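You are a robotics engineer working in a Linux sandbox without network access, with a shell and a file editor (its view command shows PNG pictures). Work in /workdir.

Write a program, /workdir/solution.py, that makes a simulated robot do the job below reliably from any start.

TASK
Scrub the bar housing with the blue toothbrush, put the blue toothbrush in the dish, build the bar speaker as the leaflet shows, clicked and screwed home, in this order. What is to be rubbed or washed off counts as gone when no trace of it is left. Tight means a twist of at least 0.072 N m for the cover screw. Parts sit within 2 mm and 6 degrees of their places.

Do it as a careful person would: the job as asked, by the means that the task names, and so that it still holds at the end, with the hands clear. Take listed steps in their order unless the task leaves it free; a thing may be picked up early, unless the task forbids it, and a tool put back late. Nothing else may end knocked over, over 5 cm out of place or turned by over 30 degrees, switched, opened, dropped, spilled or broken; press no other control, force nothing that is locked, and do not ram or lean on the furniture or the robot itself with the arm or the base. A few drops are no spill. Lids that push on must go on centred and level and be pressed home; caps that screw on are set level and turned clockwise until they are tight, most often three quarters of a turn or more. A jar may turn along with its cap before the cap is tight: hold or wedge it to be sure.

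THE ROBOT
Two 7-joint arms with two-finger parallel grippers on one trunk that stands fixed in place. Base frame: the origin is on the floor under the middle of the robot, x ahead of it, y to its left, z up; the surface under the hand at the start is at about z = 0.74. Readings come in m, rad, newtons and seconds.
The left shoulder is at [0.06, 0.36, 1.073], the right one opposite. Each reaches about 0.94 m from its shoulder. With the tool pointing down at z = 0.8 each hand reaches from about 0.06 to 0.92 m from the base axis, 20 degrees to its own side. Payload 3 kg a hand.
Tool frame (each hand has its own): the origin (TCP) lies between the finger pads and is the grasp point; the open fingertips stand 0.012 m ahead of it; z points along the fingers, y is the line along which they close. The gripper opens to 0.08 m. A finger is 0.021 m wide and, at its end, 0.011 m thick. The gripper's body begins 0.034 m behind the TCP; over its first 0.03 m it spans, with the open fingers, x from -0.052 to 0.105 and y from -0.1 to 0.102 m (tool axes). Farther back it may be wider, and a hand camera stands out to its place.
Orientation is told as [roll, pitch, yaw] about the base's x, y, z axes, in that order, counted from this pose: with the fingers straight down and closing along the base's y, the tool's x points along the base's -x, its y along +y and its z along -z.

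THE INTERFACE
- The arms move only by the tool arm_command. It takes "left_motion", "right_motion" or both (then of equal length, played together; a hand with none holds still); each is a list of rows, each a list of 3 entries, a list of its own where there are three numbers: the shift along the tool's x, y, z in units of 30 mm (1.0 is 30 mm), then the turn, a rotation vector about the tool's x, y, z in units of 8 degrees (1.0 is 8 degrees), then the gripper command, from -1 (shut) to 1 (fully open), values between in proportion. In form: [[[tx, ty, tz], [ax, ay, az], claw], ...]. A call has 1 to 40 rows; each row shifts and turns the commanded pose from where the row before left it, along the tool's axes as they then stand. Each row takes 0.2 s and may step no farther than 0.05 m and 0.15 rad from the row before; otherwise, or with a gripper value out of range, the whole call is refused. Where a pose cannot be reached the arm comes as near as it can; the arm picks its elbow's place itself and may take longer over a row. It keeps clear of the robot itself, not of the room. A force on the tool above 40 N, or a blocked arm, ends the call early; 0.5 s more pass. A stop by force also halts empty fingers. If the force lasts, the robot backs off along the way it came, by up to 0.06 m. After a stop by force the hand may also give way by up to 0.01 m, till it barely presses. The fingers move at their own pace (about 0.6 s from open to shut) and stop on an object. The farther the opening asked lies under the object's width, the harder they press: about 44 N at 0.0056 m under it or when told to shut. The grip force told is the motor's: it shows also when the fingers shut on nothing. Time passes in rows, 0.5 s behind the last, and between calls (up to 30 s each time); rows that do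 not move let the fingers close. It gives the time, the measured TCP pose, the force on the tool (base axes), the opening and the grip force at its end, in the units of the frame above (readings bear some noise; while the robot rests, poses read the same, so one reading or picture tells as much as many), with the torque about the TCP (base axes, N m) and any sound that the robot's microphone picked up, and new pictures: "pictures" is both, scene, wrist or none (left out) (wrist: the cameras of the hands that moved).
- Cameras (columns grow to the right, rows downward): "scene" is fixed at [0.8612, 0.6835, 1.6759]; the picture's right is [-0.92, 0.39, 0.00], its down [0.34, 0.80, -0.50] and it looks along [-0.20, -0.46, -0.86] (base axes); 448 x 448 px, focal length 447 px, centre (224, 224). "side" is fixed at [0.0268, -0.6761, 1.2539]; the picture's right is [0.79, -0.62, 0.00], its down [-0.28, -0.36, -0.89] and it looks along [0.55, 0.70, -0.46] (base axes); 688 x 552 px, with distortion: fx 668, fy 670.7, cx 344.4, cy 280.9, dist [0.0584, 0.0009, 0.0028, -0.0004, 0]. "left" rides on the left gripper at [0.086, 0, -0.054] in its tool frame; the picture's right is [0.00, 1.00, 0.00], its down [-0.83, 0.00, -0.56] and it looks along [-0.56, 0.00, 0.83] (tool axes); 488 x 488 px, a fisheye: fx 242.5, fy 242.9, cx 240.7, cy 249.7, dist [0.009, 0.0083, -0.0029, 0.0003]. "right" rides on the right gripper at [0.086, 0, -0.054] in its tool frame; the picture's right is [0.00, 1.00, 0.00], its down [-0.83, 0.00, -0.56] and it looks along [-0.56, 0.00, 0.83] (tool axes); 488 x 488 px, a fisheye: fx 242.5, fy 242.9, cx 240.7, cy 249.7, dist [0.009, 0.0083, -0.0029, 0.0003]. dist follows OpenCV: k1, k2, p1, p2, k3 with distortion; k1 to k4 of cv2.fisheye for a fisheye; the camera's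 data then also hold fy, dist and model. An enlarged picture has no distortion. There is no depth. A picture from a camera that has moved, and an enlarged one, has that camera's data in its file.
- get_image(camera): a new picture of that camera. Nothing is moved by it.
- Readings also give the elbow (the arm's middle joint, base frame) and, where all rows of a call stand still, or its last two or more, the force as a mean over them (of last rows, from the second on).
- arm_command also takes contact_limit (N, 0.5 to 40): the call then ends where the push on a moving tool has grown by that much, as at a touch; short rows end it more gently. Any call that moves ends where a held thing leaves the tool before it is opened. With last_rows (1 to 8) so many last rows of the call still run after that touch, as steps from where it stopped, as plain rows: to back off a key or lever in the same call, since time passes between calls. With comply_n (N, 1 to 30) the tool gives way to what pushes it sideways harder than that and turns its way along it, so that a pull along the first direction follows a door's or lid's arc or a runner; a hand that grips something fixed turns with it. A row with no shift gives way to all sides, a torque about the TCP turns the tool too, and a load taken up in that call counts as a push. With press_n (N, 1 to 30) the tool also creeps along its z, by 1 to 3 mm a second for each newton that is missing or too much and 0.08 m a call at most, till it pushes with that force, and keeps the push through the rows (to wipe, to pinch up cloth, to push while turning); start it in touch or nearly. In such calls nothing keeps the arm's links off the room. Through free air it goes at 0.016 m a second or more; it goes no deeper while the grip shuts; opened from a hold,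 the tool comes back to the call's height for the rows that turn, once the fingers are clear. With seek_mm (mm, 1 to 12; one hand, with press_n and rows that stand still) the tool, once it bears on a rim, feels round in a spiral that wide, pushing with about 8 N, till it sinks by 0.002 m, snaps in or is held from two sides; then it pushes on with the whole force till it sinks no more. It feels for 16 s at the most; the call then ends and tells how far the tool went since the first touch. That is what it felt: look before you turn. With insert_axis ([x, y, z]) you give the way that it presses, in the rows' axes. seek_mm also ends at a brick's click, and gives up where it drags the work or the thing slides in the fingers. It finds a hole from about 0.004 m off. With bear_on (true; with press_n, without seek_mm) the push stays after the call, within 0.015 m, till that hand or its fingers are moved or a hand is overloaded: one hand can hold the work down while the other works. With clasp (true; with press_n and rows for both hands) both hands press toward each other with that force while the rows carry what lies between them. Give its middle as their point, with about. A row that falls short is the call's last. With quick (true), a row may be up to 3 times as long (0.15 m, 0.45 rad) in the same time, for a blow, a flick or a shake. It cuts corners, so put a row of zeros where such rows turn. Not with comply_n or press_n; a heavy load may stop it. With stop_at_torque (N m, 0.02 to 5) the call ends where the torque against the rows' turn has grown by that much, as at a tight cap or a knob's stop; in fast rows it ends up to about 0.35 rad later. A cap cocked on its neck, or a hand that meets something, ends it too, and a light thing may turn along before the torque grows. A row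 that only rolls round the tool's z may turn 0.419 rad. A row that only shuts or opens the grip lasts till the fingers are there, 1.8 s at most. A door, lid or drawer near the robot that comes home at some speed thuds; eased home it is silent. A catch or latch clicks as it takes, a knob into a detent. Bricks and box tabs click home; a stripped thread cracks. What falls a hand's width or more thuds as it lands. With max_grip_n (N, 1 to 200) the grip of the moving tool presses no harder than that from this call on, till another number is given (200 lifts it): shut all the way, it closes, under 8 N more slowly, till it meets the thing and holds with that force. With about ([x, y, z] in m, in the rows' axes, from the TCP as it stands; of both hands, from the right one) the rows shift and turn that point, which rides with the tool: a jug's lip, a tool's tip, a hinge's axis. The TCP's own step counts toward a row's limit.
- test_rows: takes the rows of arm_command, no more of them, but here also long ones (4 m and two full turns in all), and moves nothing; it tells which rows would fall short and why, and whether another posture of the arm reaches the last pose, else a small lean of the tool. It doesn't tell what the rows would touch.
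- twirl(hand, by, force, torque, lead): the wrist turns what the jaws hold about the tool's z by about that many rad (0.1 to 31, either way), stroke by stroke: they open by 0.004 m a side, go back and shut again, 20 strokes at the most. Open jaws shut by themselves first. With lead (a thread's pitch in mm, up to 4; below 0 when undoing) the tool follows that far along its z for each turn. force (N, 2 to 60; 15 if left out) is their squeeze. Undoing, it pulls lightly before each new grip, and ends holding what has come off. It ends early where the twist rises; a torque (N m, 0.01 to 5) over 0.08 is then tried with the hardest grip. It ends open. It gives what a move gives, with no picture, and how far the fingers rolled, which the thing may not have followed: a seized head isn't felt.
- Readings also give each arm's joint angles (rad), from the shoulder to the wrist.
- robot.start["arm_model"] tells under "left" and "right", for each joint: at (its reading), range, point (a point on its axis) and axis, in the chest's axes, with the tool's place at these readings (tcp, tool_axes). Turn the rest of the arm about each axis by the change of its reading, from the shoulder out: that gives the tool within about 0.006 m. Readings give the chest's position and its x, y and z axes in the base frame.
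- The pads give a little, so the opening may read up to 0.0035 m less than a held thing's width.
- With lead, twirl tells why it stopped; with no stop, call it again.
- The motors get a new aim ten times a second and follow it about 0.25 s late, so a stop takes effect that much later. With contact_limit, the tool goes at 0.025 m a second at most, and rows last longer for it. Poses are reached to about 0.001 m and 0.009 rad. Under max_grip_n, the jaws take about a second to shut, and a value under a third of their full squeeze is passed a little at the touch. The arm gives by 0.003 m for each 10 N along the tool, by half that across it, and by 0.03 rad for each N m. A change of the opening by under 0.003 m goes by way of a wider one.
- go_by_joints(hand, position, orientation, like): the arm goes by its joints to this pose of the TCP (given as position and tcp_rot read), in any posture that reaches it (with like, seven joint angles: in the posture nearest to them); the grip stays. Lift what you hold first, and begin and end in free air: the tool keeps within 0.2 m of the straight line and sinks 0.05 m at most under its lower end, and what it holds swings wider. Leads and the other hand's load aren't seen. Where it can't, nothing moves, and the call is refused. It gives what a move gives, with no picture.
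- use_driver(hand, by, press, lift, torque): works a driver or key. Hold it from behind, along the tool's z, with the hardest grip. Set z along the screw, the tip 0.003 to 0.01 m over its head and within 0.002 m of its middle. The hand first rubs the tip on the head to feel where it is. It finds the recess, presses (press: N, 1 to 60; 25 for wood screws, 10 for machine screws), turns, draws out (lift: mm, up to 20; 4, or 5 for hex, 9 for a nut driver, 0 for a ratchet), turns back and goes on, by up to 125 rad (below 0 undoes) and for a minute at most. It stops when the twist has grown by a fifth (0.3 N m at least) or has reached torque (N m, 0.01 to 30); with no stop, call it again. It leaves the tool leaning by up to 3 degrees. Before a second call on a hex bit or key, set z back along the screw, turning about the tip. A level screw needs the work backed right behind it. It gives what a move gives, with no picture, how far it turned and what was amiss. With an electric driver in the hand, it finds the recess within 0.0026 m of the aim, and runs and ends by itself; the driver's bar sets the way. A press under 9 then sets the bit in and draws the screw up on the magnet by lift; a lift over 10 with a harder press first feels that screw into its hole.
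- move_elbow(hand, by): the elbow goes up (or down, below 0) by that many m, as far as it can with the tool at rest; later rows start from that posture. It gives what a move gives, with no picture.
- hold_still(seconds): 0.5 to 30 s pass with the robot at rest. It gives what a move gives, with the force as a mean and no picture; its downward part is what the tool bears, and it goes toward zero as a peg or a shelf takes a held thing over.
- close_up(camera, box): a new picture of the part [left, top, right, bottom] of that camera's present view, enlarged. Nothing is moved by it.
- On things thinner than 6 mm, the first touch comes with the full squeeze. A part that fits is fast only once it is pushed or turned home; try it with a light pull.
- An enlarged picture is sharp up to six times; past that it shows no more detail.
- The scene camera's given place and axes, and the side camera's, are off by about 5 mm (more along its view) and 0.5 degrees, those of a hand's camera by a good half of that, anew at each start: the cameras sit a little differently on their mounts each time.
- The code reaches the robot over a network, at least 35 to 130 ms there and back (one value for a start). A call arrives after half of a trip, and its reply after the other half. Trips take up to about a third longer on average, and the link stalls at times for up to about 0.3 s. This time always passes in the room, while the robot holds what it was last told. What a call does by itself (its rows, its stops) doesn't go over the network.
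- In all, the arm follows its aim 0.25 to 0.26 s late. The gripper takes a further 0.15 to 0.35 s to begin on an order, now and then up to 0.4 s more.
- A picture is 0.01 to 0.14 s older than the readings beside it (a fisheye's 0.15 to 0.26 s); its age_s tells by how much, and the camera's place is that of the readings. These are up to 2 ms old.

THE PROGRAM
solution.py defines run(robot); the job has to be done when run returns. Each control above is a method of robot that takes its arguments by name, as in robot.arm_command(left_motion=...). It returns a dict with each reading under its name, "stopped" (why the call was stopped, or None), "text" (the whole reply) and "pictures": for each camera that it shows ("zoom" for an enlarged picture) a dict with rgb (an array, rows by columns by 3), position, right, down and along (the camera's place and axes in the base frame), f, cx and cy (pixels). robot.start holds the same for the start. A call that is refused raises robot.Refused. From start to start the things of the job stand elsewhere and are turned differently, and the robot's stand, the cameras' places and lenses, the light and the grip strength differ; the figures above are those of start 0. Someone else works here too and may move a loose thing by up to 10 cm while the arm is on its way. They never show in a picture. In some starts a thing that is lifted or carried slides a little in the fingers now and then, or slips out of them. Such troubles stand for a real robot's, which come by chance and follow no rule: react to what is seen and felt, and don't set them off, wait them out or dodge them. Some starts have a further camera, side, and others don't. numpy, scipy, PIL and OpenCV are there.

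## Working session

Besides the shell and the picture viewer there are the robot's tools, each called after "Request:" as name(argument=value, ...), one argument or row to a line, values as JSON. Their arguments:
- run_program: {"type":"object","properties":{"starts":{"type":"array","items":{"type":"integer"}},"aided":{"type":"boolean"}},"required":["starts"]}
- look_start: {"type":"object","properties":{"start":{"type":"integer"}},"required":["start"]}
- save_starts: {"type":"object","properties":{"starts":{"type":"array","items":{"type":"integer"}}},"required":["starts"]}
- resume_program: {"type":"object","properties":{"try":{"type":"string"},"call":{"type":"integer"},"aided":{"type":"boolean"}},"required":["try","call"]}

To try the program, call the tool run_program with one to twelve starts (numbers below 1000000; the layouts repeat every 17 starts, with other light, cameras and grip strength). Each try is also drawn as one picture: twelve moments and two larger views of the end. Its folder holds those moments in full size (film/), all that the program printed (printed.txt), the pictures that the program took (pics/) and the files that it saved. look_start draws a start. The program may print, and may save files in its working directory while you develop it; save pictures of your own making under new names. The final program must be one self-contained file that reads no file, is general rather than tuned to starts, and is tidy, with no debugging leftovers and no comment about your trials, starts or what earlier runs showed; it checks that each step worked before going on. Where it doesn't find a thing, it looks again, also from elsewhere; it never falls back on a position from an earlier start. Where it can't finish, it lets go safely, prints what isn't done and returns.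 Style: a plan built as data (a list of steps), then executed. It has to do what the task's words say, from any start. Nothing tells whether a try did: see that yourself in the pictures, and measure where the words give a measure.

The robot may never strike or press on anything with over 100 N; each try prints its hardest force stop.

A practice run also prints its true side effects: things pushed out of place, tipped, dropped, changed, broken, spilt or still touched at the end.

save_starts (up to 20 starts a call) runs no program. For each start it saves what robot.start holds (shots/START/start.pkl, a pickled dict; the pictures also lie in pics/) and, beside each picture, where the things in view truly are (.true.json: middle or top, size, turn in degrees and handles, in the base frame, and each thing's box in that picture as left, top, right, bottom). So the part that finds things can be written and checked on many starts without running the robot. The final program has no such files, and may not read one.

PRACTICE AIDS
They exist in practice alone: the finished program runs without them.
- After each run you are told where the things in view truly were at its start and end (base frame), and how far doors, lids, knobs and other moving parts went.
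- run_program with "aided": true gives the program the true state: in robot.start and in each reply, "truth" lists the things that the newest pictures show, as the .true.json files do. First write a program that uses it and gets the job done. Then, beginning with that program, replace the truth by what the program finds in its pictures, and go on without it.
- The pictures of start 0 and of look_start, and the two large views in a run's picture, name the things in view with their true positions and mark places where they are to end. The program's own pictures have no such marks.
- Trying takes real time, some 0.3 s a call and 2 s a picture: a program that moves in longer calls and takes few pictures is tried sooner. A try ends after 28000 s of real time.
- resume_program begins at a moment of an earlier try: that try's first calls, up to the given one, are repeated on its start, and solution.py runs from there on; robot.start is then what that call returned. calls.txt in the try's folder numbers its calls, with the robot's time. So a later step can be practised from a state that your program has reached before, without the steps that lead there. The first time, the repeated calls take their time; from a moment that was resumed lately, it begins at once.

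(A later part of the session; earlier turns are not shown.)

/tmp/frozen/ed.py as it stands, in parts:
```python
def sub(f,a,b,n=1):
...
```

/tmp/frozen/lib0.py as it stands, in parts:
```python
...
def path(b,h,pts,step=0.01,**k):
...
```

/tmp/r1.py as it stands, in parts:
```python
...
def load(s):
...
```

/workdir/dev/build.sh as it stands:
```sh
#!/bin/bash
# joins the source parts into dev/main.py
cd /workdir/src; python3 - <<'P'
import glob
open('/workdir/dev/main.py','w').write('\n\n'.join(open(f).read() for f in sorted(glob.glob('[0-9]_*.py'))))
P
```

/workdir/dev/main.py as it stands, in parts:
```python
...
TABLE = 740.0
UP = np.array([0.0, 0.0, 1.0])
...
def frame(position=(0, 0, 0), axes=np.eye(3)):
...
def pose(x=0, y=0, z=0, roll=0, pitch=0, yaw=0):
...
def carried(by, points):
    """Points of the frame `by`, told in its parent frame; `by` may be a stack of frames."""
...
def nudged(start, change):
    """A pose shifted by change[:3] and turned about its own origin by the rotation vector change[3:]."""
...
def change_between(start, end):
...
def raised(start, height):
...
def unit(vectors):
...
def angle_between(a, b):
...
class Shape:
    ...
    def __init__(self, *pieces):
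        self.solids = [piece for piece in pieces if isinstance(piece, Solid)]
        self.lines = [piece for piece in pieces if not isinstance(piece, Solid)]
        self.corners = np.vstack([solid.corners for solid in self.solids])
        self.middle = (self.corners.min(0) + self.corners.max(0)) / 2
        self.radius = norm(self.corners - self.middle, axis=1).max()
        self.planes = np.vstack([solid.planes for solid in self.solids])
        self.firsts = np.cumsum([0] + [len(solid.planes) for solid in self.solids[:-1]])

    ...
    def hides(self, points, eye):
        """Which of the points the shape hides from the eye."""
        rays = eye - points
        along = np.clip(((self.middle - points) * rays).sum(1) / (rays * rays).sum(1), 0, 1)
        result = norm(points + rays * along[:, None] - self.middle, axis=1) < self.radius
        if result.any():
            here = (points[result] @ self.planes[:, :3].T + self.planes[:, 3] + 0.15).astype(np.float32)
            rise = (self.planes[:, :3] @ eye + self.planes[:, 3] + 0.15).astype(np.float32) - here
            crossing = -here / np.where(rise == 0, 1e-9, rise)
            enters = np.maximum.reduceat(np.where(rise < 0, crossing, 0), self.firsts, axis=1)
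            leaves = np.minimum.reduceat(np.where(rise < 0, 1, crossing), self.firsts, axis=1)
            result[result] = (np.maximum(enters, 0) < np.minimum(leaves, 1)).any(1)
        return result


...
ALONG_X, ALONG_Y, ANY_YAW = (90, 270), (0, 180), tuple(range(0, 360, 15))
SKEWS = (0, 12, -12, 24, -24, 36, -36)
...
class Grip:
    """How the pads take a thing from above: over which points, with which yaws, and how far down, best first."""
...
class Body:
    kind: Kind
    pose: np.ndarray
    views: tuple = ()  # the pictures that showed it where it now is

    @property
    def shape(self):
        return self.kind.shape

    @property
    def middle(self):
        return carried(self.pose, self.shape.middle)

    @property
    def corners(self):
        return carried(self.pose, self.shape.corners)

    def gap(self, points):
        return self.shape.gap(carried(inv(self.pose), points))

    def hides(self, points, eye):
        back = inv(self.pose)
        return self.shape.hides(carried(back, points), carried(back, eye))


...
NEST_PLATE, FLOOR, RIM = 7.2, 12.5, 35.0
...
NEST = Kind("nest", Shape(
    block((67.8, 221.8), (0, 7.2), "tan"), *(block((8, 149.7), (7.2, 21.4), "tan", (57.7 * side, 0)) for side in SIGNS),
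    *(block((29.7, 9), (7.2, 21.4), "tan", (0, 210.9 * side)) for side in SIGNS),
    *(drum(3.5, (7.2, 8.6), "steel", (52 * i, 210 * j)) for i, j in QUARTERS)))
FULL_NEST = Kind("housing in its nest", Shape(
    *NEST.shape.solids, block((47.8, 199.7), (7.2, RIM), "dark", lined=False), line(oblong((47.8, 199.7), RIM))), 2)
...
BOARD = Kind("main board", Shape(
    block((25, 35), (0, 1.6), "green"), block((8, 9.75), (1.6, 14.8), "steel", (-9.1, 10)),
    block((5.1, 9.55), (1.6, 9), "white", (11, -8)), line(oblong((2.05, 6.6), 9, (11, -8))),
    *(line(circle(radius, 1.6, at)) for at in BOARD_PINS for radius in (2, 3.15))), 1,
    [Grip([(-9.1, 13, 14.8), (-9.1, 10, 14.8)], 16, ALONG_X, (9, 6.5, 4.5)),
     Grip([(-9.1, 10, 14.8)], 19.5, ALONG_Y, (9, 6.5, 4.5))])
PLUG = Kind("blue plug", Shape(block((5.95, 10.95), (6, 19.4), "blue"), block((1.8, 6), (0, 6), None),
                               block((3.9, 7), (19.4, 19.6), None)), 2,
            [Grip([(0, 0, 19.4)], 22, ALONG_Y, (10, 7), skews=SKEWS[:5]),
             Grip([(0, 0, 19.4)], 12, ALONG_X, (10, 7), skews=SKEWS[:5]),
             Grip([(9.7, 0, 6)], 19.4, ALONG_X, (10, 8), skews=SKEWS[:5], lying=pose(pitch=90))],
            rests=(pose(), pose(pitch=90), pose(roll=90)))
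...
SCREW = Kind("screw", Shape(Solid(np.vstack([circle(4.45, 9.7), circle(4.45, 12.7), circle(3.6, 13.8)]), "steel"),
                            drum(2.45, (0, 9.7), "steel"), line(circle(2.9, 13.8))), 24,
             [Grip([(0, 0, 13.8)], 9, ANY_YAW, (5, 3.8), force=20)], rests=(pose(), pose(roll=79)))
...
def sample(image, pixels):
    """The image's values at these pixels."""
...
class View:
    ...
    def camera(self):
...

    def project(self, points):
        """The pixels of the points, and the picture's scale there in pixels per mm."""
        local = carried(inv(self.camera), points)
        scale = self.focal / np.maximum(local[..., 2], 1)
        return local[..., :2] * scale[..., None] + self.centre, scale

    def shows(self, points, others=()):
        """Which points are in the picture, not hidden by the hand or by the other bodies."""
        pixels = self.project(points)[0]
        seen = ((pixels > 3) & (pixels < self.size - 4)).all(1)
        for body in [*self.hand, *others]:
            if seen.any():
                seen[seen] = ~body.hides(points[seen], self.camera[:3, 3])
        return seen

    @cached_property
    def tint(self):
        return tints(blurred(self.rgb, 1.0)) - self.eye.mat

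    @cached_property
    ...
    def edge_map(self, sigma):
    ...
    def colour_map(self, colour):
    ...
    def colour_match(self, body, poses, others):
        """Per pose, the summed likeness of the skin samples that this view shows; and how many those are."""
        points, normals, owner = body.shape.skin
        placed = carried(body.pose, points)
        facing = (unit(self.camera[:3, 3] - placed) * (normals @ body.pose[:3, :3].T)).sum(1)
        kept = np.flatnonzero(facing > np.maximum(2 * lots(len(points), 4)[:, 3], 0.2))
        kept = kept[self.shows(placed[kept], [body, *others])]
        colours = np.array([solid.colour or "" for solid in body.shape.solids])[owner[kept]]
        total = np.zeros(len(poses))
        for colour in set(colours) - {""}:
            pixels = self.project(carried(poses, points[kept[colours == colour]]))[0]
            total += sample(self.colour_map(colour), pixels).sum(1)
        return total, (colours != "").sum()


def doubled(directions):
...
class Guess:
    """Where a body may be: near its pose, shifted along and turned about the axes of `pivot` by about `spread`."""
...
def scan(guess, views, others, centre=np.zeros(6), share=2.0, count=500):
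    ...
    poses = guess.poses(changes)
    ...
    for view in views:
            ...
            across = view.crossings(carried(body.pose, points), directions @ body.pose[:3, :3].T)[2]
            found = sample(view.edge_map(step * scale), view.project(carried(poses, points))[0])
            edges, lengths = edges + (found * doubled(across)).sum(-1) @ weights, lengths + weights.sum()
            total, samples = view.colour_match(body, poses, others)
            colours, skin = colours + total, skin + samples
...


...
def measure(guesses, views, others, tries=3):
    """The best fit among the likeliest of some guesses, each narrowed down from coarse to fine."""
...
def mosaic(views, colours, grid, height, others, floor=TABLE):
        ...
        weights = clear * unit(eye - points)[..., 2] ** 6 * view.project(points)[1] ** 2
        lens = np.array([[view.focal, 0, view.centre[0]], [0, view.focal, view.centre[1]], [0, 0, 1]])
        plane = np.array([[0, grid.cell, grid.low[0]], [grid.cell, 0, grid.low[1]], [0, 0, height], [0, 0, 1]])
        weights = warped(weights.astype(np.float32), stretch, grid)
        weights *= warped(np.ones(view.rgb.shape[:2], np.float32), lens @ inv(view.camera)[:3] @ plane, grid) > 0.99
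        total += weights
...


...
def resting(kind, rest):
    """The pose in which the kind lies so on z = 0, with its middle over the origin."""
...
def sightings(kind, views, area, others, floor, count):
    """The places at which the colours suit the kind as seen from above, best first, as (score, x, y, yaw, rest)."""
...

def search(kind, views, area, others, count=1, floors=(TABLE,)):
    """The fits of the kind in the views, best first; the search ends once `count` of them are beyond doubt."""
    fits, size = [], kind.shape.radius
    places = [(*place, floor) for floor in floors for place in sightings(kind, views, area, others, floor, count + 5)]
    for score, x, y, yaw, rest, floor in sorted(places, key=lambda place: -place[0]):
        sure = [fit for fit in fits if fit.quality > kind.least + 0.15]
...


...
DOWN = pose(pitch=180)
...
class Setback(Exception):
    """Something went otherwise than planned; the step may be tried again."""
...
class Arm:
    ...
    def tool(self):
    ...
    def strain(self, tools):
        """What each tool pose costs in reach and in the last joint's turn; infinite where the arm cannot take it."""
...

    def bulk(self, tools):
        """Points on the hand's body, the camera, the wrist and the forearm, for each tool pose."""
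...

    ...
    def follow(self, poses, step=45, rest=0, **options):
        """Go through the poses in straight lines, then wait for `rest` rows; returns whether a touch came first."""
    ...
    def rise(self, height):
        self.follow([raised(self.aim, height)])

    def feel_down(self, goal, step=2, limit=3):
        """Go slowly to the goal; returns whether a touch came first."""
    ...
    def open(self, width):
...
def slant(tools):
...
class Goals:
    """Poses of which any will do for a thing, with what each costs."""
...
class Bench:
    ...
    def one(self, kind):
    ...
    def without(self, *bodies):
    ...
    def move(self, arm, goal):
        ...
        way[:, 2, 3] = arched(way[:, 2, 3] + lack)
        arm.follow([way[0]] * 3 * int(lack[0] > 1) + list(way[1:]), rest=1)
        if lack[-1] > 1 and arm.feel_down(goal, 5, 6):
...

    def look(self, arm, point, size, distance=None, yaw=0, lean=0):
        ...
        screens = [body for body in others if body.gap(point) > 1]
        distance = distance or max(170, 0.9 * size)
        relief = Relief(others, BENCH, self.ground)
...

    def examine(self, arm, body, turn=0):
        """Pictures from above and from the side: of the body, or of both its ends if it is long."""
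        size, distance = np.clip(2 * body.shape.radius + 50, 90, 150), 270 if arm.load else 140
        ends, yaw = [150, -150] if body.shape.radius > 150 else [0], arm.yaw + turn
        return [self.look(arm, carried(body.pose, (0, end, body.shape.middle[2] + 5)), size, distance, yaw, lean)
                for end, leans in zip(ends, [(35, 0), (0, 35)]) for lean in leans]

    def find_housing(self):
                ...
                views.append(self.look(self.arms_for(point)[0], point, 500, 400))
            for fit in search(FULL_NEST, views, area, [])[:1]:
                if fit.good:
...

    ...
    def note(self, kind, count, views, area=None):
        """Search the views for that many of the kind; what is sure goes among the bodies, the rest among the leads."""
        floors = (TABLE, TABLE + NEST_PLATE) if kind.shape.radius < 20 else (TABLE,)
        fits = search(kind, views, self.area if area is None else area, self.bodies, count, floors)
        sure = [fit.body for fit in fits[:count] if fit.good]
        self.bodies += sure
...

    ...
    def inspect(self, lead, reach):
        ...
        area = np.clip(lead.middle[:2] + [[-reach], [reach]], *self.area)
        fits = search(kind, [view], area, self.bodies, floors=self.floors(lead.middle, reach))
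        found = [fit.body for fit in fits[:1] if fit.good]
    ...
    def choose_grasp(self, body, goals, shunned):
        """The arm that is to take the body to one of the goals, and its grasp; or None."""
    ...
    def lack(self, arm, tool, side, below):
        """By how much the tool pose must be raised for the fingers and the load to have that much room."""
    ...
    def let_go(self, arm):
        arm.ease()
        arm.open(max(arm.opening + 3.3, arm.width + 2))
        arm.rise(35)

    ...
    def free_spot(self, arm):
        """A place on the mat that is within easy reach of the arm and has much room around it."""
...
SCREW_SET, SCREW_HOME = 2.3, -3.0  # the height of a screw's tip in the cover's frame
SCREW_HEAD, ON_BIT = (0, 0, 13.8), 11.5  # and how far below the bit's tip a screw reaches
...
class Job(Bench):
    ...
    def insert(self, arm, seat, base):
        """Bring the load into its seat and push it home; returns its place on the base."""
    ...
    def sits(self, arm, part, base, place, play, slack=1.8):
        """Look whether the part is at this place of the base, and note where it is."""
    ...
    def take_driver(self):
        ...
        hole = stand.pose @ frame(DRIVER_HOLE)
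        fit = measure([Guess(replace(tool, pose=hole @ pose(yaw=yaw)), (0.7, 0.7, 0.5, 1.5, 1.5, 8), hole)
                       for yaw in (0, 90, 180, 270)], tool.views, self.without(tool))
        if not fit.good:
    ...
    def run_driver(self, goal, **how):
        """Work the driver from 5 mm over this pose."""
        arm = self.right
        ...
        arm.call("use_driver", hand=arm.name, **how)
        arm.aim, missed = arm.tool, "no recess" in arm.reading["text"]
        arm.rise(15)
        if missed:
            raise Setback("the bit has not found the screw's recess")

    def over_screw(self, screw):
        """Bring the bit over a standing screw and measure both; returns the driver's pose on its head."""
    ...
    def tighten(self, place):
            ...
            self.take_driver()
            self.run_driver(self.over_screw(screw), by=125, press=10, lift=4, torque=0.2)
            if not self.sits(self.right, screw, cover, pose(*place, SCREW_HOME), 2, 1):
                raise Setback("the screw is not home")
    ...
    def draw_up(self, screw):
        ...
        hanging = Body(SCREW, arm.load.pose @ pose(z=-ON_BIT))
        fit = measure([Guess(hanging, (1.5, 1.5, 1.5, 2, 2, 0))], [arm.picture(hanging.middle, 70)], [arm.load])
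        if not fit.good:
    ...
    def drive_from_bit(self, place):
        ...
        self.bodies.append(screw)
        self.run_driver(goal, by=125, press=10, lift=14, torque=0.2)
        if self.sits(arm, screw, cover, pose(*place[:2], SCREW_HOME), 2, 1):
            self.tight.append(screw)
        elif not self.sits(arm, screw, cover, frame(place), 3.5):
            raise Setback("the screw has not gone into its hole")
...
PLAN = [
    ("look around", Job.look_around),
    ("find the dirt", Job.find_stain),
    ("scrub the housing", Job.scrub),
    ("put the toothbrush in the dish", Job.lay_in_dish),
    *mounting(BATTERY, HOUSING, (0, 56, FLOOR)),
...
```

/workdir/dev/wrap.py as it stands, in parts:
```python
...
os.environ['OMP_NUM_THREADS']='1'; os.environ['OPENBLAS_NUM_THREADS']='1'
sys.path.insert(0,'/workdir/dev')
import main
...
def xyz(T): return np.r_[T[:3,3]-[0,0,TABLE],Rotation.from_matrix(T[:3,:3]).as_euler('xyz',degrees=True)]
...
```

```bash
cd /workdir; grep -h " use " runs/0[45]*/log.txt | cut -c1-420 | tail -30; grep -n "use_driver" runs/053_start14/calls.txt | cut -c1-400
```

```text
 465  930 1527    . use r 0 [ 579.2 -160.6  227. ] [ 0.4  0.9 30.5] F [ 0.1 -0.2 -3.3] o42.1  stopped: the force on the tool passed its limit at 40 N (the readings are from after the stop); the commanded pose is now the measured one turned: 0.0
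 479  970 1637    . use r 0 [ 574.5 -162.6  225.5] [ 0.1 -0.6 45.6] F [ 0.   0.5 -4. ] o42.1  stopped: the force on the tool passed its limit at 40 N (the readings are from after the stop); the commanded pose is now the measured one turned: 0.0
 493 1019 1764    . use r 0 [ 574.2 -161.8  227.4] [-0.1 -0.6 45.8] F [ 0.4 -0.1 -3. ] o42.1  stopped: the force on the tool passed its limit at 40 N (the readings are from after the stop); the commanded pose is now the measured one turned: 0.0
 507 1073 1876    . use r 0 [ 573.9 -163.5  226.3] [ 0.3 -0.6 45.4] F [ 0.2  0.4 -3. ] o42.1  stopped: the force on the tool passed its limit at 40 N (the readings are from after the stop); the commanded pose is now the measured one turned: 0.0
 521 1110 1942    . use r 0 [ 574.1 -162.5  225.6] [ 0.  -0.4 45.3] F [ 0.6  0.1 -4.5] o42.1  stopped: the force on the tool passed its limit at 40 N (the readings are from after the stop); the commanded pose is now the measured one turned: 0.0
 830 1745 2622    . use r 0 [ 473.2 -110.9  229.9] [ -0.7   0.1 104.9] F [ 0.2 -0.1 -4.8] o42.1 q4,-4,28  turned: 0.0 stopped: the bit climbs out: the screw is home, or wants a harder push
 844 1793 2720    . use r 0 [475.2 249.3 231. ] [ -0.8   0.7 164.9] F [-0.9  0.1 -2.8] o41.7 q32,44,35  stopped: the force on the tool passed its limit at 40 N (the readings are from after the stop); the commanded pose is now the measured one turned: 0.0
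 858 1844 2814    . use r 0 [ 548.6 -112.   230.8] [ -1.    0.6 119.4] F [-0.1 -0.1 -3.5] o41.7 q3,7,24  turned: 0.0 stopped: the bit climbs out: the screw is home, or wants a harder push
 872 1890 2892    . use r 0 [552.8 248.5 231.1] [ -0.6   0.7 164.3] F [ 0.5 -0.1 -2.3] o41.8 q35,56,31  stopped: the force on the tool passed its limit at 40 N (the readings are from after the stop); the commanded pose is now the measured one turned: 0.0
2649 6318 9087    . use r 0 [ 481.7 -108.8  227.2] [ 2.3  0.8 90.6] F [-0.3  0.3 -3.6] o41.9 q16,-0,15  stopped: the force on the tool passed its limit at 40 N (the readings are from after the stop); the commanded pose is now the measured one turned: 0.0
2663 6408 9358    . use r 0 [480.5 252.4 237.3] [  1.2   0.1 164.9] F [ 0.2 -0.7 -2.5] o41.9 q38,45,27  turned: 0.0 stopped: the bit has found no recess
2683 6519 9708    . use r 0 [489.3 263.2 226.4] [  -0.3   -1.5 -135.7] F [ 0.1 -0.3 -3. ] o41.9 q36,51,33  turned: 0.0 stopped: the bit has found no recess
2703 6633 10035    . use r 0 [476.8 255.7 226.4] [-1.4  2.6  0. ] F [ 0.6  0.3 -3.3] o41.9 q54,44,2  turned: 0.0 stopped: the bit has found no recess
2723 6761 10416    . use r 0 [475.6 268.1 226.1] [   4.1   -0.4 -135.3] F [ 0.7  1.1 -3. ] o41.9 q39,49,29  turned: 0.0 stopped: the bit has found no recess
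2743 6870 10813    . use r 0 [470.7 244.1 226.3] [ -3.    4.4 180. ] F [-0.3  0.  -2.6] o41.9 q34,39,29  turned: 0.0 stopped: the bit has found no recess
2757 6967 11090    . use r 0 [ 553.6 -107.6  226.8] [  0.8   3.3 120.1] F [-0.4  0.  -3.2] o41.9 q14,9,15  turned: 0.0 stopped: the bit has found no recess
2777 7073 11407    . use r 0 [ 545.4 -106.1  226.4] [  1.6   0.3 -44.8] F [ 1.2 -0.6 -2.9] o41.9 q27,7,1  turned: 0.0 stopped: the bit has found no recess
2791 7149 11635    . use r 0 [480.2 252.9 226.6] [ 0.8  1.5 45.4] F [ 0.5  0.5 -3.8] o41.9 q48,43,10  stopped: the force on the tool passed its limit at 40 N (the readings are from after the stop); the commanded pose is now the measured one turned: 0.0
2811 7255 11961    . use r 0 [554.3 255.8 226.6] [   0.2    0.4 -135.3] F [-0.8  0.3 -3.1] o41.9 q36,60,33  turned: 0.0 stopped: the bit has found no recess
2831 7371 12191    . use r 0 [556.  253.1 225.9] [  1.6   0.4 135.8] F [-0.1  0.3 -2.9] o41.9 q43,61,21  turned: 0.0 stopped: the bit has found no recess
2851 7431 12393    . use r 0 [553.5 252.  214.7] [   0.    -0.3 -134.5] F [-0.9 -0.3 -5.1] o41.9 q38,58,27  turned: 0.0 stopped: the bit climbs out: the screw is home, or wants a harder push
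2871 7494 12558    . use r 0 [554.8 253.  225.7] [ 0.9 -1.2 45.2] F [-0.2  0.1 -5.3] o41.9 q50,53,2  turned: 0.0 stopped: the bit climbs out: the screw is home, or wants a harder push
 858 1720 2694    . use r 0 [ 371.5 -113.2  226.6] [ -1.1   0.5 134.9] F [ 0.   0.1 -4. ] o41.8 q29,-18,10  stopped: the force on the tool passed its limit at 40 N (the readings are from after the stop); the commanded pose is now the measured one turned: 0.0
 872 1811 2874    . use r 0 [377.  250.8 227. ] [ -0.7   2.5 119.9] F [-0.3 -0.4 -2.7] o41.8 q43,33,24  turned: 0.0 stopped: the bit has found no recess
 892 1912 3110    . use r 0 [378.7 250.9 227.2] [  -0.9    2.6 -135.2] F [-0.4  0.3 -4. ] o41.8 q27,37,44  turned: 0.0 stopped: the bit has found no recess
 912 1983 3226    . use r 0 [372.2 249.9 227.4] [ 0.  -2.6  0.7] F [-0.9  1.1 -3.4] o41.7 q52,30,14  stopped: the force on the tool passed its limit at 40 N (the readings are from after the stop); the commanded pose is now the measured one turned: 0.0
 926 2081 3437    . use r 0 [ 458.8 -111.8  227.5] [  0.2  -1.2 165. ] F [ 0.6  0.5 -3.5] o42.0 q-6,-5,38  turned: 0.0 stopped: the bit has found no recess
 946 2188 3674    . use r 0 [444.1 248.9 227.9] [ 0.2 -2.2 15.1] F [-0.3  0.  -2.5] o42.0 q-80,-55,117  turned: 0.0 stopped: the bit has found no recess
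 966 2248 3775    . use r 0 [447.9 253.4 227.2] [-1.2 -3.1  0.3] F [ 0.5  0.9 -3.3] o42.0 q-84,-52,123  stopped: the force on the tool passed its limit at 40 N (the readings are from after the stop); the commanded pose is now the measured one turned: 0.0
 132  395  895    . use r 0 [ 820.9 -315.5  203.3] [ 0.3 -0.1 76.1] F [-0.7 -0.4 -3.5] o41.9 q2,48,2  turned: 0.0 stopped: the bit has found no recess
132:132 395.0 s use_driver
```

```bash
cd /workdir; export OMP_NUM_THREADS=1; cat dev/pv.py; cat > /tmp/m1.py <<'E'
import sys; sys.path.insert(0,'/workdir/dev')
import wrap; from wrap import *
d='/workdir/runs/053_start14/v/'
for n in (35,36,38):
    v=pickle.load(open(d+'v%03d.pkl'%n,'rb'))
    f=pickle.load(open(glob.glob(d+'f*_v%03d_electric_driver.pkl'%n)[0],'rb'))[3]
    hanging=Body(SCREW,f.body.pose@pose(z=-ON_BIT))
    fit=measure([Guess(hanging,(1.5,1.5,1.5,4,4,0))],[v],[f.body])
    print(n,change_between(hanging.pose,fit.body.pose),fit.edges,fit.colour,fit.seen,fit.good, v.project(hanging.middle))
E
python3 /tmp/m1.py; RAW=1 python3 dev/pv.py 053_start14 33 35 38
```

```text
"""pv.py RUN name... : views (vNNN) with all fits made on them"""
import sys; sys.path.insert(0,'/workdir/dev')
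import wrap; from wrap import *
import vt
d=glob.glob('/workdir/runs/%s*'%sys.argv[1])[0]; ims=[]; px=int(os.environ.get('PX',480)); crop=float(os.environ.get('CROP',0)) or None
for n in sys.argv[2:]:
    n='v%03d'%int(n); v=pickle.load(open(f'{d}/v/{n}.pkl','rb'))
    fits=[pickle.load(open(f,'rb')) for f in sorted(glob.glob(f'{d}/v/f*_{n}_*.pkl'))] if not os.environ.get('RAW') else []
    if os.environ.get('K'): fits=[f for f in fits if os.environ['K'] in f[3].body.kind.name]
    ims.append(vt.draw(v,[f[3].body for f in fits],fits[-1][2] if len(fits)==1 else [],px=px,crop=crop if fits else None,spacing=int(os.environ.get('SP',8))))
vt.sheet(ims,int(os.environ.get('NC',4)))
35 [ 2.3 -1.4 -0.5  0.4  1.5  0. ] 0.511545975214861 0.6649883985519409 155.0 True (array([250.3, 269. ]), np.float64(3.0186267359947183))
36 [ 0.1 -0.4 -0.3  1.7 -0.8  0. ] 0.6870969364090436 0.6292466960969518 150.0 True (array([246.8, 265.2]), np.float64(3.0199000142923746))
38 [ 0.6 -0.5 -0.3  2.1 -0.9  0. ] 0.7291686261759905 0.5668930174812438 150.0 True (array([246.6, 266.3]), np.float64(3.0165841295142273))
```

View /tmp/a.png

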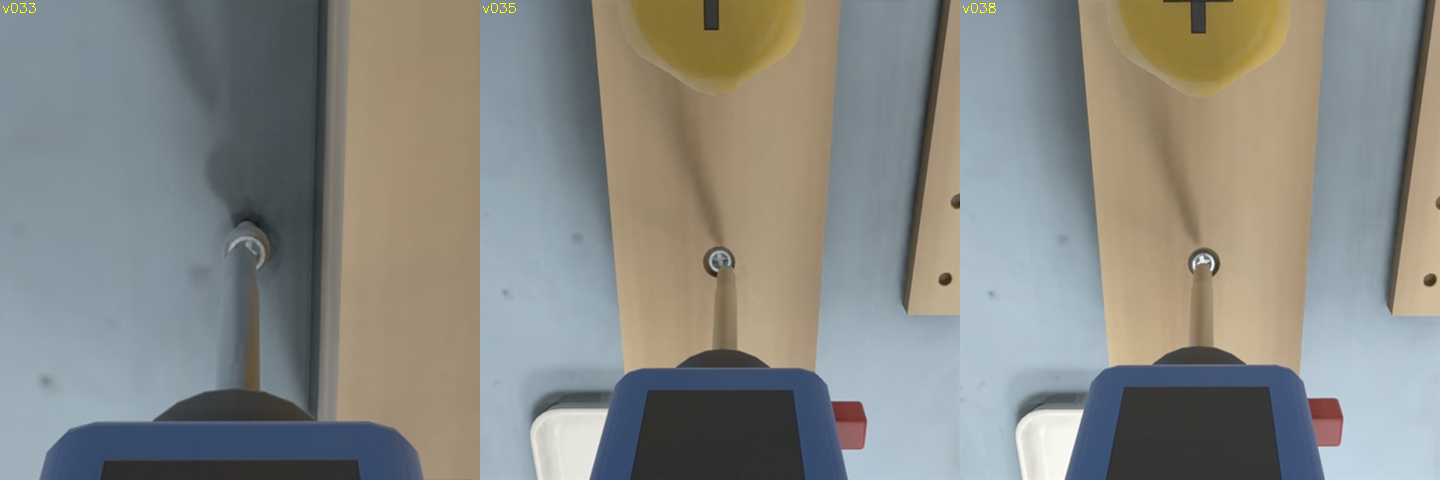

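```bash
cd /workdir; grep -n -B7 -A6 "SETBACK" runs/053_start11/log.txt | cut -c1-330 | head -120
```

```text
172- 148  397  922   pic v038 right
173- 150  399  925   pic v039 right
174- 150  399  926   fit electric driver [ 875.  -308.1   27.6    4.2   -0.   -90.4] d [ 0.1  0.2 -0.   0.1 -0.   0. ] e0.74 c0.55 o1.00 n2850  v038 v039
175- 151  401  927    . arm r 2 [ 861.  -306.9  218.3] [  0.2   3.6 179.8] F [-0.4 -0.4 -2.8] o41.9 q-8,59,25 
176- 152  403  930    . arm r 7 conta=3 [ 860.8 -305.9  193.9] [  0.2   3.6 179.8] F [ 0.4 -0.4 -3.7] o41.9 q-8,60,25 
177- 153  405  934    . arm r 9 conta=4 [ 866.5 -340.3  193. ] [  0.2   3.6 179.8] F [ 0.2 -0.1 -3.2] o41.9 q-10,62,25 
178- 154  406  935    . arm r 2 [ 866.2 -336.   222.8] [   0.2    3.4 -179.7] F [ 0.2  0.2 -3.2] o41.9 q-9,61,25 
179: 154  406  936 SETBACK the right hand finds no place to look from
180- 155  408  939    . arm r 17 [ 863.9 -336.1  279.1] [   0.2    3.5 -179.7] F [ 0.7 -0.8 -3.2] o41.9 q-5,65,24  right hand out of reach, approached as far as the arm can: row 2 (row 2: the arm is stretched; short by 0.012 m and 0.0 rad)
181: 155  408  939 SETBACK the right arm did not get through: out of reach
182- 156  413  946    . arm r 16 [ 820.4 -274.5  276. ] [ 0.6 -0.7 89.7] F [ 0.8  0.9 -3. ] o41.9 q11,47,-9 
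183- 157  414  948    . arm r 2 conta=6 [ 819.2 -273.9  265.7] [ 0.7 -0.7 89.7] F [-1.2 -0.1 -3. ] o41.9 q12,47,-9 
184- 159  416  952   pic v040 right
185- 159  416  952   fit electric driver [ 817.6 -272.6   74.9   -0.3   -0.5  179.5] d [-0.3  0.3 -0.1  0.2  0.1  0. ] e0.71 c0.47 o1.00 n1215  v040
186- 159  416  952   fit tool block [ 819.9 -314.7   -0.     0.     0.1   -0. ] d [ 0.3  0.8  0.   0.   0.  -0. ] e0.81 c0.90 o1.00 n765  v040
187- 160  417  954    . arm r 2 [ 820.7 -272.3  266. ] [ 0.6 -0.7 89.7] F [-0.6 -0.5 -3.1] o41.9 q12,47,-9 
```

```bash
cd /workdir; awk '/STEP 10/{f=1} f' runs/053_start6/log.txt | cut -c1-220 | grep -v "  \. " | head -60
```

```text
  99  222  694 STEP 10 fit the blue plug
 102  229  701   pic v027 right
 102  229  726   search blue plug | [ 335.9   -9.1    6.2 -149.2   88.9  -47.8] e0.65 c0.99 q0.58 v027
 102  229  729   grasp blue plug right none
 102  229  730   grasp blue plug left none
 105  256  746   pic v028 right
 105  256  748   grasp blue plug right [-10.    6.5   9.7  90.    0.  -90. ] open 29 cost 25.5
 109  264  754   pic v029 right
 109  264  758   fit blue plug [ 336.1   -9.5    6.  -135.4   89.1  -33.2] d [ 0.2 -0.4 -0.2  0.3  0.   0.7] e0.66 c0.98 o0.90 n1777  v027 v029
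 117  282  775   pic v030 right
 117  282  780   fit blue plug [ 421.6 -494.    18.8   77.    88.7  107.3] d [ 0.2 -1.1 -0.1  1.2  0.3  0.2] e0.65 c0.98 o1.00 n570  v030
 124  296  793   pic v031 right
 124  296  805   search blue plug | [ 421.6 -494.1    5.9   -7.1   89.6   22.3] e0.70 c0.99 q0.62 | [ 427.4 -479.8   22.7   90.    -0.    29.7] e0.51 c0.97 q0.40 v031
 124  296  812   grasp blue plug right none
 124  296  812   grasp blue plug left none
```

```bash
cd /workdir; export OMP_NUM_THREADS=1; cat dev/ed.py; ls runs/053_start6/*.pkl; cat > /tmp/p1.py <<'E'
import sys; sys.path.insert(0,'/workdir/dev')
import wrap; from wrap import *
job=pickle.load(open('/workdir/runs/053_start6/s10.pkl','rb'))[0]
start=pickle.load(open('/workdir/shots/6/start.pkl','rb'))
for a in (job.left,job.right): a.reading=start
plug=[b for b in job.bodies if b.kind is PLUG][0]
for P in [pose(421.6,-494.1,TABLE+5.9,-7.1,89.6,22.3),pose(421.6,-494.1,TABLE+5.9,0,90,120),pose(421.6,-494.1,TABLE+5.9,0,90,210),pose(421.6,-494.1,TABLE+5.9,0,90,300),pose(421.6,-494.1,TABLE+10.95,90,0,30)]:
    plug.pose=P
    arm=job.right; spot=job.free_spot(arm); body=plug
    poses = np.array([frame(spot) @ pose(yaw=yaw) @ resting(body.kind, rest) for rest in body.kind.rests for yaw in range(0, 360, 15)])
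    poses = poses[poses[:, 0, 2] > -0.01]
    goals = Goals(poses, angle_between(poses[:, :3, 2], UP) / 12)
    for name,g in (('all',goals),('upright',Goals(poses[:24],goals.costs[:24])),('socket',PLAN[10][2].goals(job.one(BOARD)))):
        t=time.time(); c=job.choose_grasp(body,g,[])
        print(name,spot,len(g.poses),c and (c[0].name,xyz(raised(c[1].before@DOWN,TABLE)),round(c[1].cost,1),'slant',slant(P@c[1].before)),'%.0fs'%(time.time()-t))
E
python3 /tmp/p1.py
```

```text
def sub(f,a,b,n=1):
    import glob
    f=glob.glob('/workdir/src/%s*'%f)[0]; s=open(f).read(); assert s.count(a)==n,(f,a,s.count(a)); open(f,'w').write(s.replace(a,b))
runs/053_start6/s00.pkl
runs/053_start6/s07.pkl
runs/053_start6/s10.pkl
all [ 490. -508.  740.] 50 ('right', array([ -8.5,   0. ,  15.9,   0. , -90. ,   0. ]), np.float64(8.8), 'slant', np.float64(0.39999999999946867)) 1s
upright [ 490. -508.  740.] 24 None 8s
socket [ 490. -508.  740.] 2 None 7s
all [ 480. -506.  740.] 50 ('right', array([  -8.5,    0. ,   15.9, -180. ,   90. ,    0. ]), np.float64(9.3), 'slant', np.float64(0.0)) 1s
upright [ 480. -506.  740.] 24 None 7s
socket [ 480. -506.  740.] 2 None 6s
all [ 480. -506.  740.] 50 ('right', array([  -8.5,    0. ,   15.9, -180. ,   90. ,    0. ]), np.float64(9.0), 'slant', np.float64(0.0)) 1s
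upright [ 480. -506.  740.] 24 None 7s
socket [ 480. -506.  740.] 2 None 6s
all [ 490. -508.  740.] 50 ('right', array([ -8.5,   0. ,  15.9,   0. , -90. ,   0. ]), np.float64(9.1), 'slant', np.float64(0.0)) 1s
upright [ 490. -508.  740.] 24 None 6s
socket [ 490. -508.  740.] 2 None 6s
all [ 490. -508.  740.] 50 ('right', array([  0. ,   7. ,  14.4, -90. , -90. ,   0. ]), np.float64(14.9), 'slant', np.float64(0.0)) 1s
upright [ 490. -508.  740.] 24 None 6s
socket [ 490. -508.  740.] 2 None 5s<sys>:0: UserWarning: Gimbal lock detected. Setting third angle to zero since it is not possible to uniquely determine all angles.
```

```bash
cd /workdir; export OMP_NUM_THREADS=1; cp -r src /tmp/src_ctx11; cat > /tmp/e1.py <<'E'
import sys; sys.path.insert(0,'/workdir/dev')
from ed import sub
# plug: corner grip
sub('2','''             Grip([(9.7, 0, 6)], 19.4, ALONG_X, (10, 8), skews=SKEWS[:5], lying=pose(pitch=90))],''',
'''             Grip([(9.7, 0, 6)], 19.4, ALONG_X, (10, 8), skews=SKEWS[:5], lying=pose(pitch=90)),
             Grip([(0, 0, 21.2)], 22, ALONG_Y, (3.7,), tilts=(45, -45))],  # by a corner, to right it if it lies''')
# reach
sub('5','''    def bulk(self, tools):''','''    def within_reach(self, tool):
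        """The tool pose, leaned toward the shoulder about its tip or its load's by as little as the arm needs."""
        tip = frame((tool @ self.hold if self.load else tool)[:3, 3])
        leans = np.outer(np.arange(12), np.r_[0, 0, 0, unit(np.cross(UP, self.shoulder - tip[:3, 3]))])
        tools = nudged(tip, leans) @ inv(tip) @ tool
        return tools[np.isfinite(self.strain(tools)).argmax()]

    def bulk(self, tools):''')
sub('7','''        arm.follow([way[0]] * 3 * int(lack[0] > 1) + list(way[1:]), rest=1)''',
'''        arm.follow(map(arm.within_reach, [way[0]] * 3 * int(lack[0] > 1) + list(way[1:])), rest=1)''')
sub('5','''        self.follow([raised(self.aim, height)])

    def feel''','''        self.follow([self.within_reach(raised(self.aim, height))])

    def feel''')
sub('7','''        distance = distance or max(170, 0.9 * size)''','''        distance = max(distance or max(170, 0.9 * size), 270 if arm.load else 0)''')
sub('7','''        size, distance = np.clip(2 * body.shape.radius + 50, 90, 150), 270 if arm.load else 140
        ends, yaw = [150, -150] if body.shape.radius > 150 else [0], arm.yaw + turn
        return [self.look(arm, carried(body.pose, (0, end, body.shape.middle[2] + 5)), size, distance, yaw, lean)''',
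'''        size, yaw = np.clip(2 * body.shape.radius + 50, 90, 150), arm.yaw + turn
        ends = [150, -150] if body.shape.radius > 150 else [0]
        return [self.look(arm, carried(body.pose, (0, end, body.shape.middle[2] + 5)), size, 140, yaw, lean)''')
sub('7','''        arm.open(max(arm.opening + 3.3, arm.width + 2))
        arm.rise(35)''','''        arm.open(max(arm.opening + 3.3, arm.width + 2))
        arm.rise(52)''')
sub('8','''        fit = measure([Guess(replace(tool, pose=hole @ pose(yaw=yaw)), (0.7, 0.7, 0.5, 1.5, 1.5, 8), hole)
                       for yaw in (0, 90, 180, 270)], tool.views, self.without(tool))''',
'''        fit = measure([Guess(replace(tool, pose=hole @ pose(yaw=yaw)), (0.7, 0.7, 0.5, 1.5, 1.5, 8), hole,
                             odds=0.85 if yaw else 1) for yaw in (0, 90, 180, 270)], tool.views, self.without(tool))''')
sub('8','''        """Work the driver from 5 mm over this pose."""''','''        """Work the driver from 5 mm over this pose; returns whether it found the screw's recess."""''')
sub('8','''        arm.aim, missed = arm.tool, "no recess" in arm.reading["text"]
        arm.rise(15)
        if missed:
            raise Setback("the bit has not found the screw's recess")''','''        arm.aim, found = arm.tool, "no recess" not in arm.reading["text"]
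        arm.rise(15)
        return found''')
sub('8','''            self.run_driver(self.over_screw(screw), by=125, press=10, lift=4, torque=0.2)
''','''            if not self.run_driver(self.over_screw(screw), by=125, press=10, lift=4, torque=0.2):
                raise Setback("the bit has not found the screw's recess")
''')
sub('8','''[Guess(hanging, (1.5, 1.5, 1.5, 2, 2, 0))]''','''[Guess(hanging, (1.5, 1.5, 1.5, 4, 4, 0))]''')
sub('8','''        self.run_driver(goal, by=125, press=10, lift=14, torque=0.2)
        if self.sits(arm, screw, cover, pose(*place[:2], SCREW_HOME), 2, 1):
            self.tight.append(screw)
''','''        found = self.run_driver(goal, by=125, press=10, lift=14, torque=0.2)
        if self.sits(arm, screw, cover, pose(*place[:2], SCREW_HOME), 2, 1):
            self.tight += [screw] * found
''')
# speed
sub('1','''        self.middle = (self.corners.min(0) + self.corners.max(0)) / 2
''','''        self.bounds = np.array([self.corners.min(0), self.corners.max(0)])
        self.middle = self.bounds.mean(0)
''')
sub('1','''        rays = eye - points
        along = np.clip(((self.middle - points) * rays).sum(1) / (rays * rays).sum(1), 0, 1)
        result = norm(points + rays * along[:, None] - self.middle, axis=1) < self.radius
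''','''        sides = (self.bounds[:, None] - points) / (eye - points + 1e-9)
        result = np.maximum(sides.min(0).max(1), 0) < sides.max(0).min(1)
''')
sub('4','''        for body in [*self.hand, *others]:
            if seen.any():
                seen[seen] = ~body.hides(points[seen], self.camera[:3, 3])
        return seen''','''        if seen.any():
            eye, bodies = self.camera[:3, 3], [*self.hand, *others]
            rays, offsets = unit(points[seen] - eye), np.array([body.middle for body in bodies]) - eye
            axis, sizes = rays.mean(0), np.array([body.shape.radius for body in bodies]) / norm(offsets, axis=1)
            aside = angle_between(offsets, axis) - np.where(sizes < 1, np.degrees(np.arcsin(np.minimum(sizes, 1))), 180)
            for k in np.flatnonzero(aside < angle_between(rays, axis).max()):
                seen[seen] = ~bodies[k].hides(points[seen], eye)
        return seen''')
E
python3 /tmp/e1.py; bash dev/build.sh; python3 /tmp/pr.py 053_start14 p 2>&1 | cut -c1-150 | head -60
```

```text
cover 1 17.2s [701.2  -4.3   0.1] leads 0
dish 1 2.3s [ 825.2 -114.7   -0. ] leads 0
main board 1 11.1s [ 557.9 -498.7    0. ] leads 0
toothbrush 1 7.1s [809.9 129.7   9.9] leads 0
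battery 1 4.7s [ 569.6 -578.3   -0. ] leads 0
bass tube 2 20.3s [839.6 311.5  -0. ] [586.6 208.9   0. ] leads 0
driver 2 17.0s [861.  398.3   0.1] [676.8 423.3   0. ] leads 2
clamp 2 5.9s [564.8 440.4  -0. ] [669.  300.7   0. ] leads 2
gasket 2 3.2s [530.  360.4  10.7] [532.6 271.   10.5] leads 2
blue plug 1 17.3s [ 591.6 -298.3    0.1] leads 2
rubber foot 2 28.3s [ 479.4 -317.7   -0. ] [ 574.2 -394.1   -0. ] leads 2
screw 4 42.4s [ 820.4 -317.6    0. ] [ 633.4 -321.2   -0. ] [ 623.9 -365.7   -0. ] [ 661.3 -494.    -0. ] leads 4
Tue Dec 22 00:18:26 2026    /tmp/prof

         12011326 function calls (12011266 primitive calls) in 176.873 seconds

   Ordered by: cumulative time
   List reduced from 343 to 32 due to restriction <32>

   ncalls  tottime  percall  cumtime  percall filename:lineno(function)
        1    0.000    0.000  176.901  176.901 {built-in method builtins.exec}
        1    0.000    0.000  176.901  176.901 <string>:1(<module>)
        1    0.001    0.001  176.901  176.901 /tmp/pr.py:9(go)
       12    0.001    0.000  176.875   14.740 /workdir/dev/main.py:1376(note)
       12    0.058    0.005  176.874   14.740 /workdir/dev/main.py:852(search)
       96    0.061    0.001  108.971    1.135 /workdir/dev/main.py:701(measure)
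     1476    1.764    0.001   79.412    0.054 /workdir/dev/main.py:638(scan)
       16    1.291    0.081   65.875    4.117 /workdir/dev/main.py:773(sightings)
     4073    1.697    0.000   40.974    0.010 /workdir/dev/main.py:582(colour_match)
    10611    5.037    0.000   39.974    0.004 /workdir/dev/main.py:515(shows)
       28    2.622    0.094   34.443    1.230 /workdir/dev/main.py:734(mosaic)
    47039   16.624    0.000   33.932    0.001 /workdir/dev/main.py:509(project)
   403923   30.403    0.000   32.780    0.000 /workdir/dev/main.py:37(carried)
      409    1.794    0.004   29.449    0.072 /workdir/dev/main.py:659(refine)
     4943    1.773    0.000   21.517    0.004 /workdir/dev/main.py:553(outline)
    36439    0.451    0.000   21.205    0.001 /workdir/dev/main.py:253(hides)
     1151    0.359    0.000   20.660    0.018 {built-in method builtins.sum}
      846    0.028    0.000   20.301    0.024 /workdir/dev/main.py:801(<genexpr>)
      513   20.263    0.039   20.263    0.039 {filter2D}
   424058   15.742    0.000   15.742    0.000 {method 'reduce' of 'numpy.ufunc' objects}
    36439    7.828    0.000   14.883    0.000 /workdir/dev/main.py:170(hides)
     6090    1.175    0.000   14.110    0.002 /workdir/dev/main.py:687(edge_equations)
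      990    0.013    0.000   13.172    0.013 /workdir/dev/main.py:758(warped)
      990   13.159    0.013   13.159    0.013 {warpPerspective}
    14499    0.347    0.000    6.193    0.000 /workdir/dev/main.py:453(sample)
    65031    0.235    0.000    6.003    0.000 {method 'sum' of 'numpy.ndarray' objects}
    68306    1.615    0.000    4.872    0.000 /workdir/dev/main.py:62(unit)
   234477    0.545    0.000    4.758    0.000 /workdir/dev/main.py:242(middle)
    14499    4.757    0.000    4.757    0.000 {remap}
```

```bash
cd /workdir; export OMP_NUM_THREADS=1; cat > /tmp/p2.py <<'E'
import sys; sys.path.insert(0,'/workdir/dev')
import wrap; from wrap import *
import warnings; warnings.simplefilter('ignore')
job=pickle.load(open('/workdir/runs/053_start6/s10.pkl','rb'))[0]
start=pickle.load(open('/workdir/shots/6/start.pkl','rb'))
for a in (job.left,job.right): a.reading=start
plug=[b for b in job.bodies if b.kind is PLUG][0]
for yaw in range(0,360,45):
    plug.pose=P=frame((430,-500,TABLE))@pose(yaw=yaw)@resting(PLUG,pose(pitch=90))
    g=PLAN[10][2].goals(job.one(BOARD))
    t=time.time(); c=job.choose_grasp(plug,g,[])
    print(yaw,c and (c[0].name,xyz(raised(c[1].before@DOWN,TABLE)),round(c[1].cost,1),'slant',slant(P@c[1].before)),'%.0fs'%(time.time()-t),flush=True)
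E
python3 /tmp/p2.py
```

```text
0 None 6s
45 None 6s
90 None 6s
135 None 6s
180 ('right', array([-12. ,   0. ,  18.8,   0. ,  60. , 180. ]), np.float64(44.5), 'slant', np.float64(30.000000000000004)) 5s
225 ('right', array([-12. ,   0. ,  18.8,   0. ,  60. , 180. ]), np.float64(44.4), 'slant', np.float64(30.000000000000004)) 6s
270 ('right', array([-12. ,   0. ,  18.8,   0. ,  60. , 180. ]), np.float64(44.5), 'slant', np.float64(30.000000000000004)) 5s
315 ('right', array([-12. ,   0. ,  18.8,   0. ,  60. , 180. ]), np.float64(44.7), 'slant', np.float64(30.000000000000004)) 5s
```

```bash
cd /workdir; export OMP_NUM_THREADS=1; cat > /tmp/e2.py <<'E'
import sys; sys.path.insert(0,'/workdir/dev')
from ed import sub
sub('4','''    def project(self, points):''','''    @property
    def projection(self):
        (u, v), f = self.centre, self.focal
        return np.array([[f, 0, u, 0], [0, f, v, 0], [0, 0, 1, 0]]) @ inv(self.camera)

    def pixels(self, poses, points):
        """The pixels of a body's points, for each of many poses."""
        rows = (self.projection @ poses).swapaxes(0, 1).reshape(-1, 4).astype(np.float32)
        u, v, depth = (rows @ np.c_[points, np.ones(len(points))].T.astype(np.float32)).reshape(3, len(poses), -1)
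        return np.stack([u / depth, v / depth], -1)

    def project(self, points):''')
sub('4','''            pixels = self.project(carried(poses, points[kept[colours == colour]]))[0]
            total += sample(self.colour_map(colour), pixels).sum(1)''','''            total += sample(self.colour_map(colour), self.pixels(poses, points[kept[colours == colour]])).sum(1)''')
sub('4','''            found = sample(view.edge_map(step * scale), view.project(carried(poses, points))[0])
            edges, lengths = edges + (found * doubled(across)).sum(-1) @ weights, lengths + weights.sum()
''','''            found = sample(view.edge_map(step * scale), view.pixels(poses, points)).reshape(count, -1)
            edges, lengths = edges + found @ (doubled(across) * weights[:, None]).ravel(), lengths + weights.sum()
''')
sub('4','''        lens = np.array([[view.focal, 0, view.centre[0]], [0, view.focal, view.centre[1]], [0, 0, 1]])
''','')
sub('4','''lens @ inv(view.camera)[:3] @ plane''','view.projection @ plane',2)
sub('4','''    places = [(*place, floor) for floor in floors for place in sightings(kind, views, area, others, floor, count + 5)]
''','''    places = [(*place, floor) for floor, area in floors
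              for place in sightings(kind, views, area, others, floor, count + 5)]
''')
sub('4','''def search(kind, views, area, others, count=1, floors=(TABLE,)):
    """The fits of the kind in the views, best first; the search ends once `count` of them are beyond doubt."""''',
'''def search(kind, views, floors, others, count=1):
    """The fits of the kind on the floors, each a height and an area; best first. The search ends once `count` of
    them are beyond doubt."""''')
sub('7','''search(FULL_NEST, views, area, [])''','''search(FULL_NEST, views, [(TABLE, area)], [])''')
sub('7','''        floors = (TABLE, TABLE + NEST_PLATE) if kind.shape.radius < 20 else (TABLE,)
        fits = search(kind, views, self.area if area is None else area, self.bodies, count, floors)
''','''        plate = TABLE + NEST_PLATE, np.quantile(self.one(NEST).corners[:, :2], (0, 1), axis=0)
        floors = [(TABLE, self.area if area is None else area)] + [plate] * int(kind.shape.radius < 20)
        fits = search(kind, views, floors, self.bodies, count)
''')
sub('7','''        fits = search(kind, [view], area, self.bodies, floors=self.floors(lead.middle, reach))''',
'''        fits = search(kind, [view], [(floor, area) for floor in self.floors(lead.middle, reach)], self.bodies)''')
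E
python3 /tmp/e2.py; bash dev/build.sh; python3 /tmp/pr.py 053_start14 2>&1 | cut -c1-150 | head -60
```

```text
cover 1 11.6s [701.2  -4.3   0.1] leads 0
dish 1 1.8s [ 825.2 -114.7   -0. ] leads 0
main board 1 7.9s [ 557.9 -498.7    0. ] leads 0
toothbrush 1 5.7s [809.9 129.7   9.9] leads 0
battery 1 3.5s [ 569.6 -578.3   -0. ] leads 0
bass tube 2 10.2s [839.6 311.5  -0. ] [586.6 208.9   0. ] leads 0
driver 2 9.8s [861.  398.3   0.1] [676.8 423.3   0. ] leads 2
clamp 2 3.3s [564.8 440.4  -0. ] [669.  300.7   0. ] leads 2
gasket 2 2.4s [530.  360.4  10.7] [532.6 271.   10.5] leads 2
blue plug 1 8.7s [ 591.6 -298.3    0.1] leads 2
rubber foot 2 14.3s [ 479.4 -317.7   -0. ] [ 574.2 -394.1   -0. ] leads 2
screw 4 21.4s [ 820.4 -317.6    0. ] [ 633.4 -321.2   -0. ] [ 623.9 -365.7   -0. ] [ 661.3 -494.    -0. ] leads 3
```

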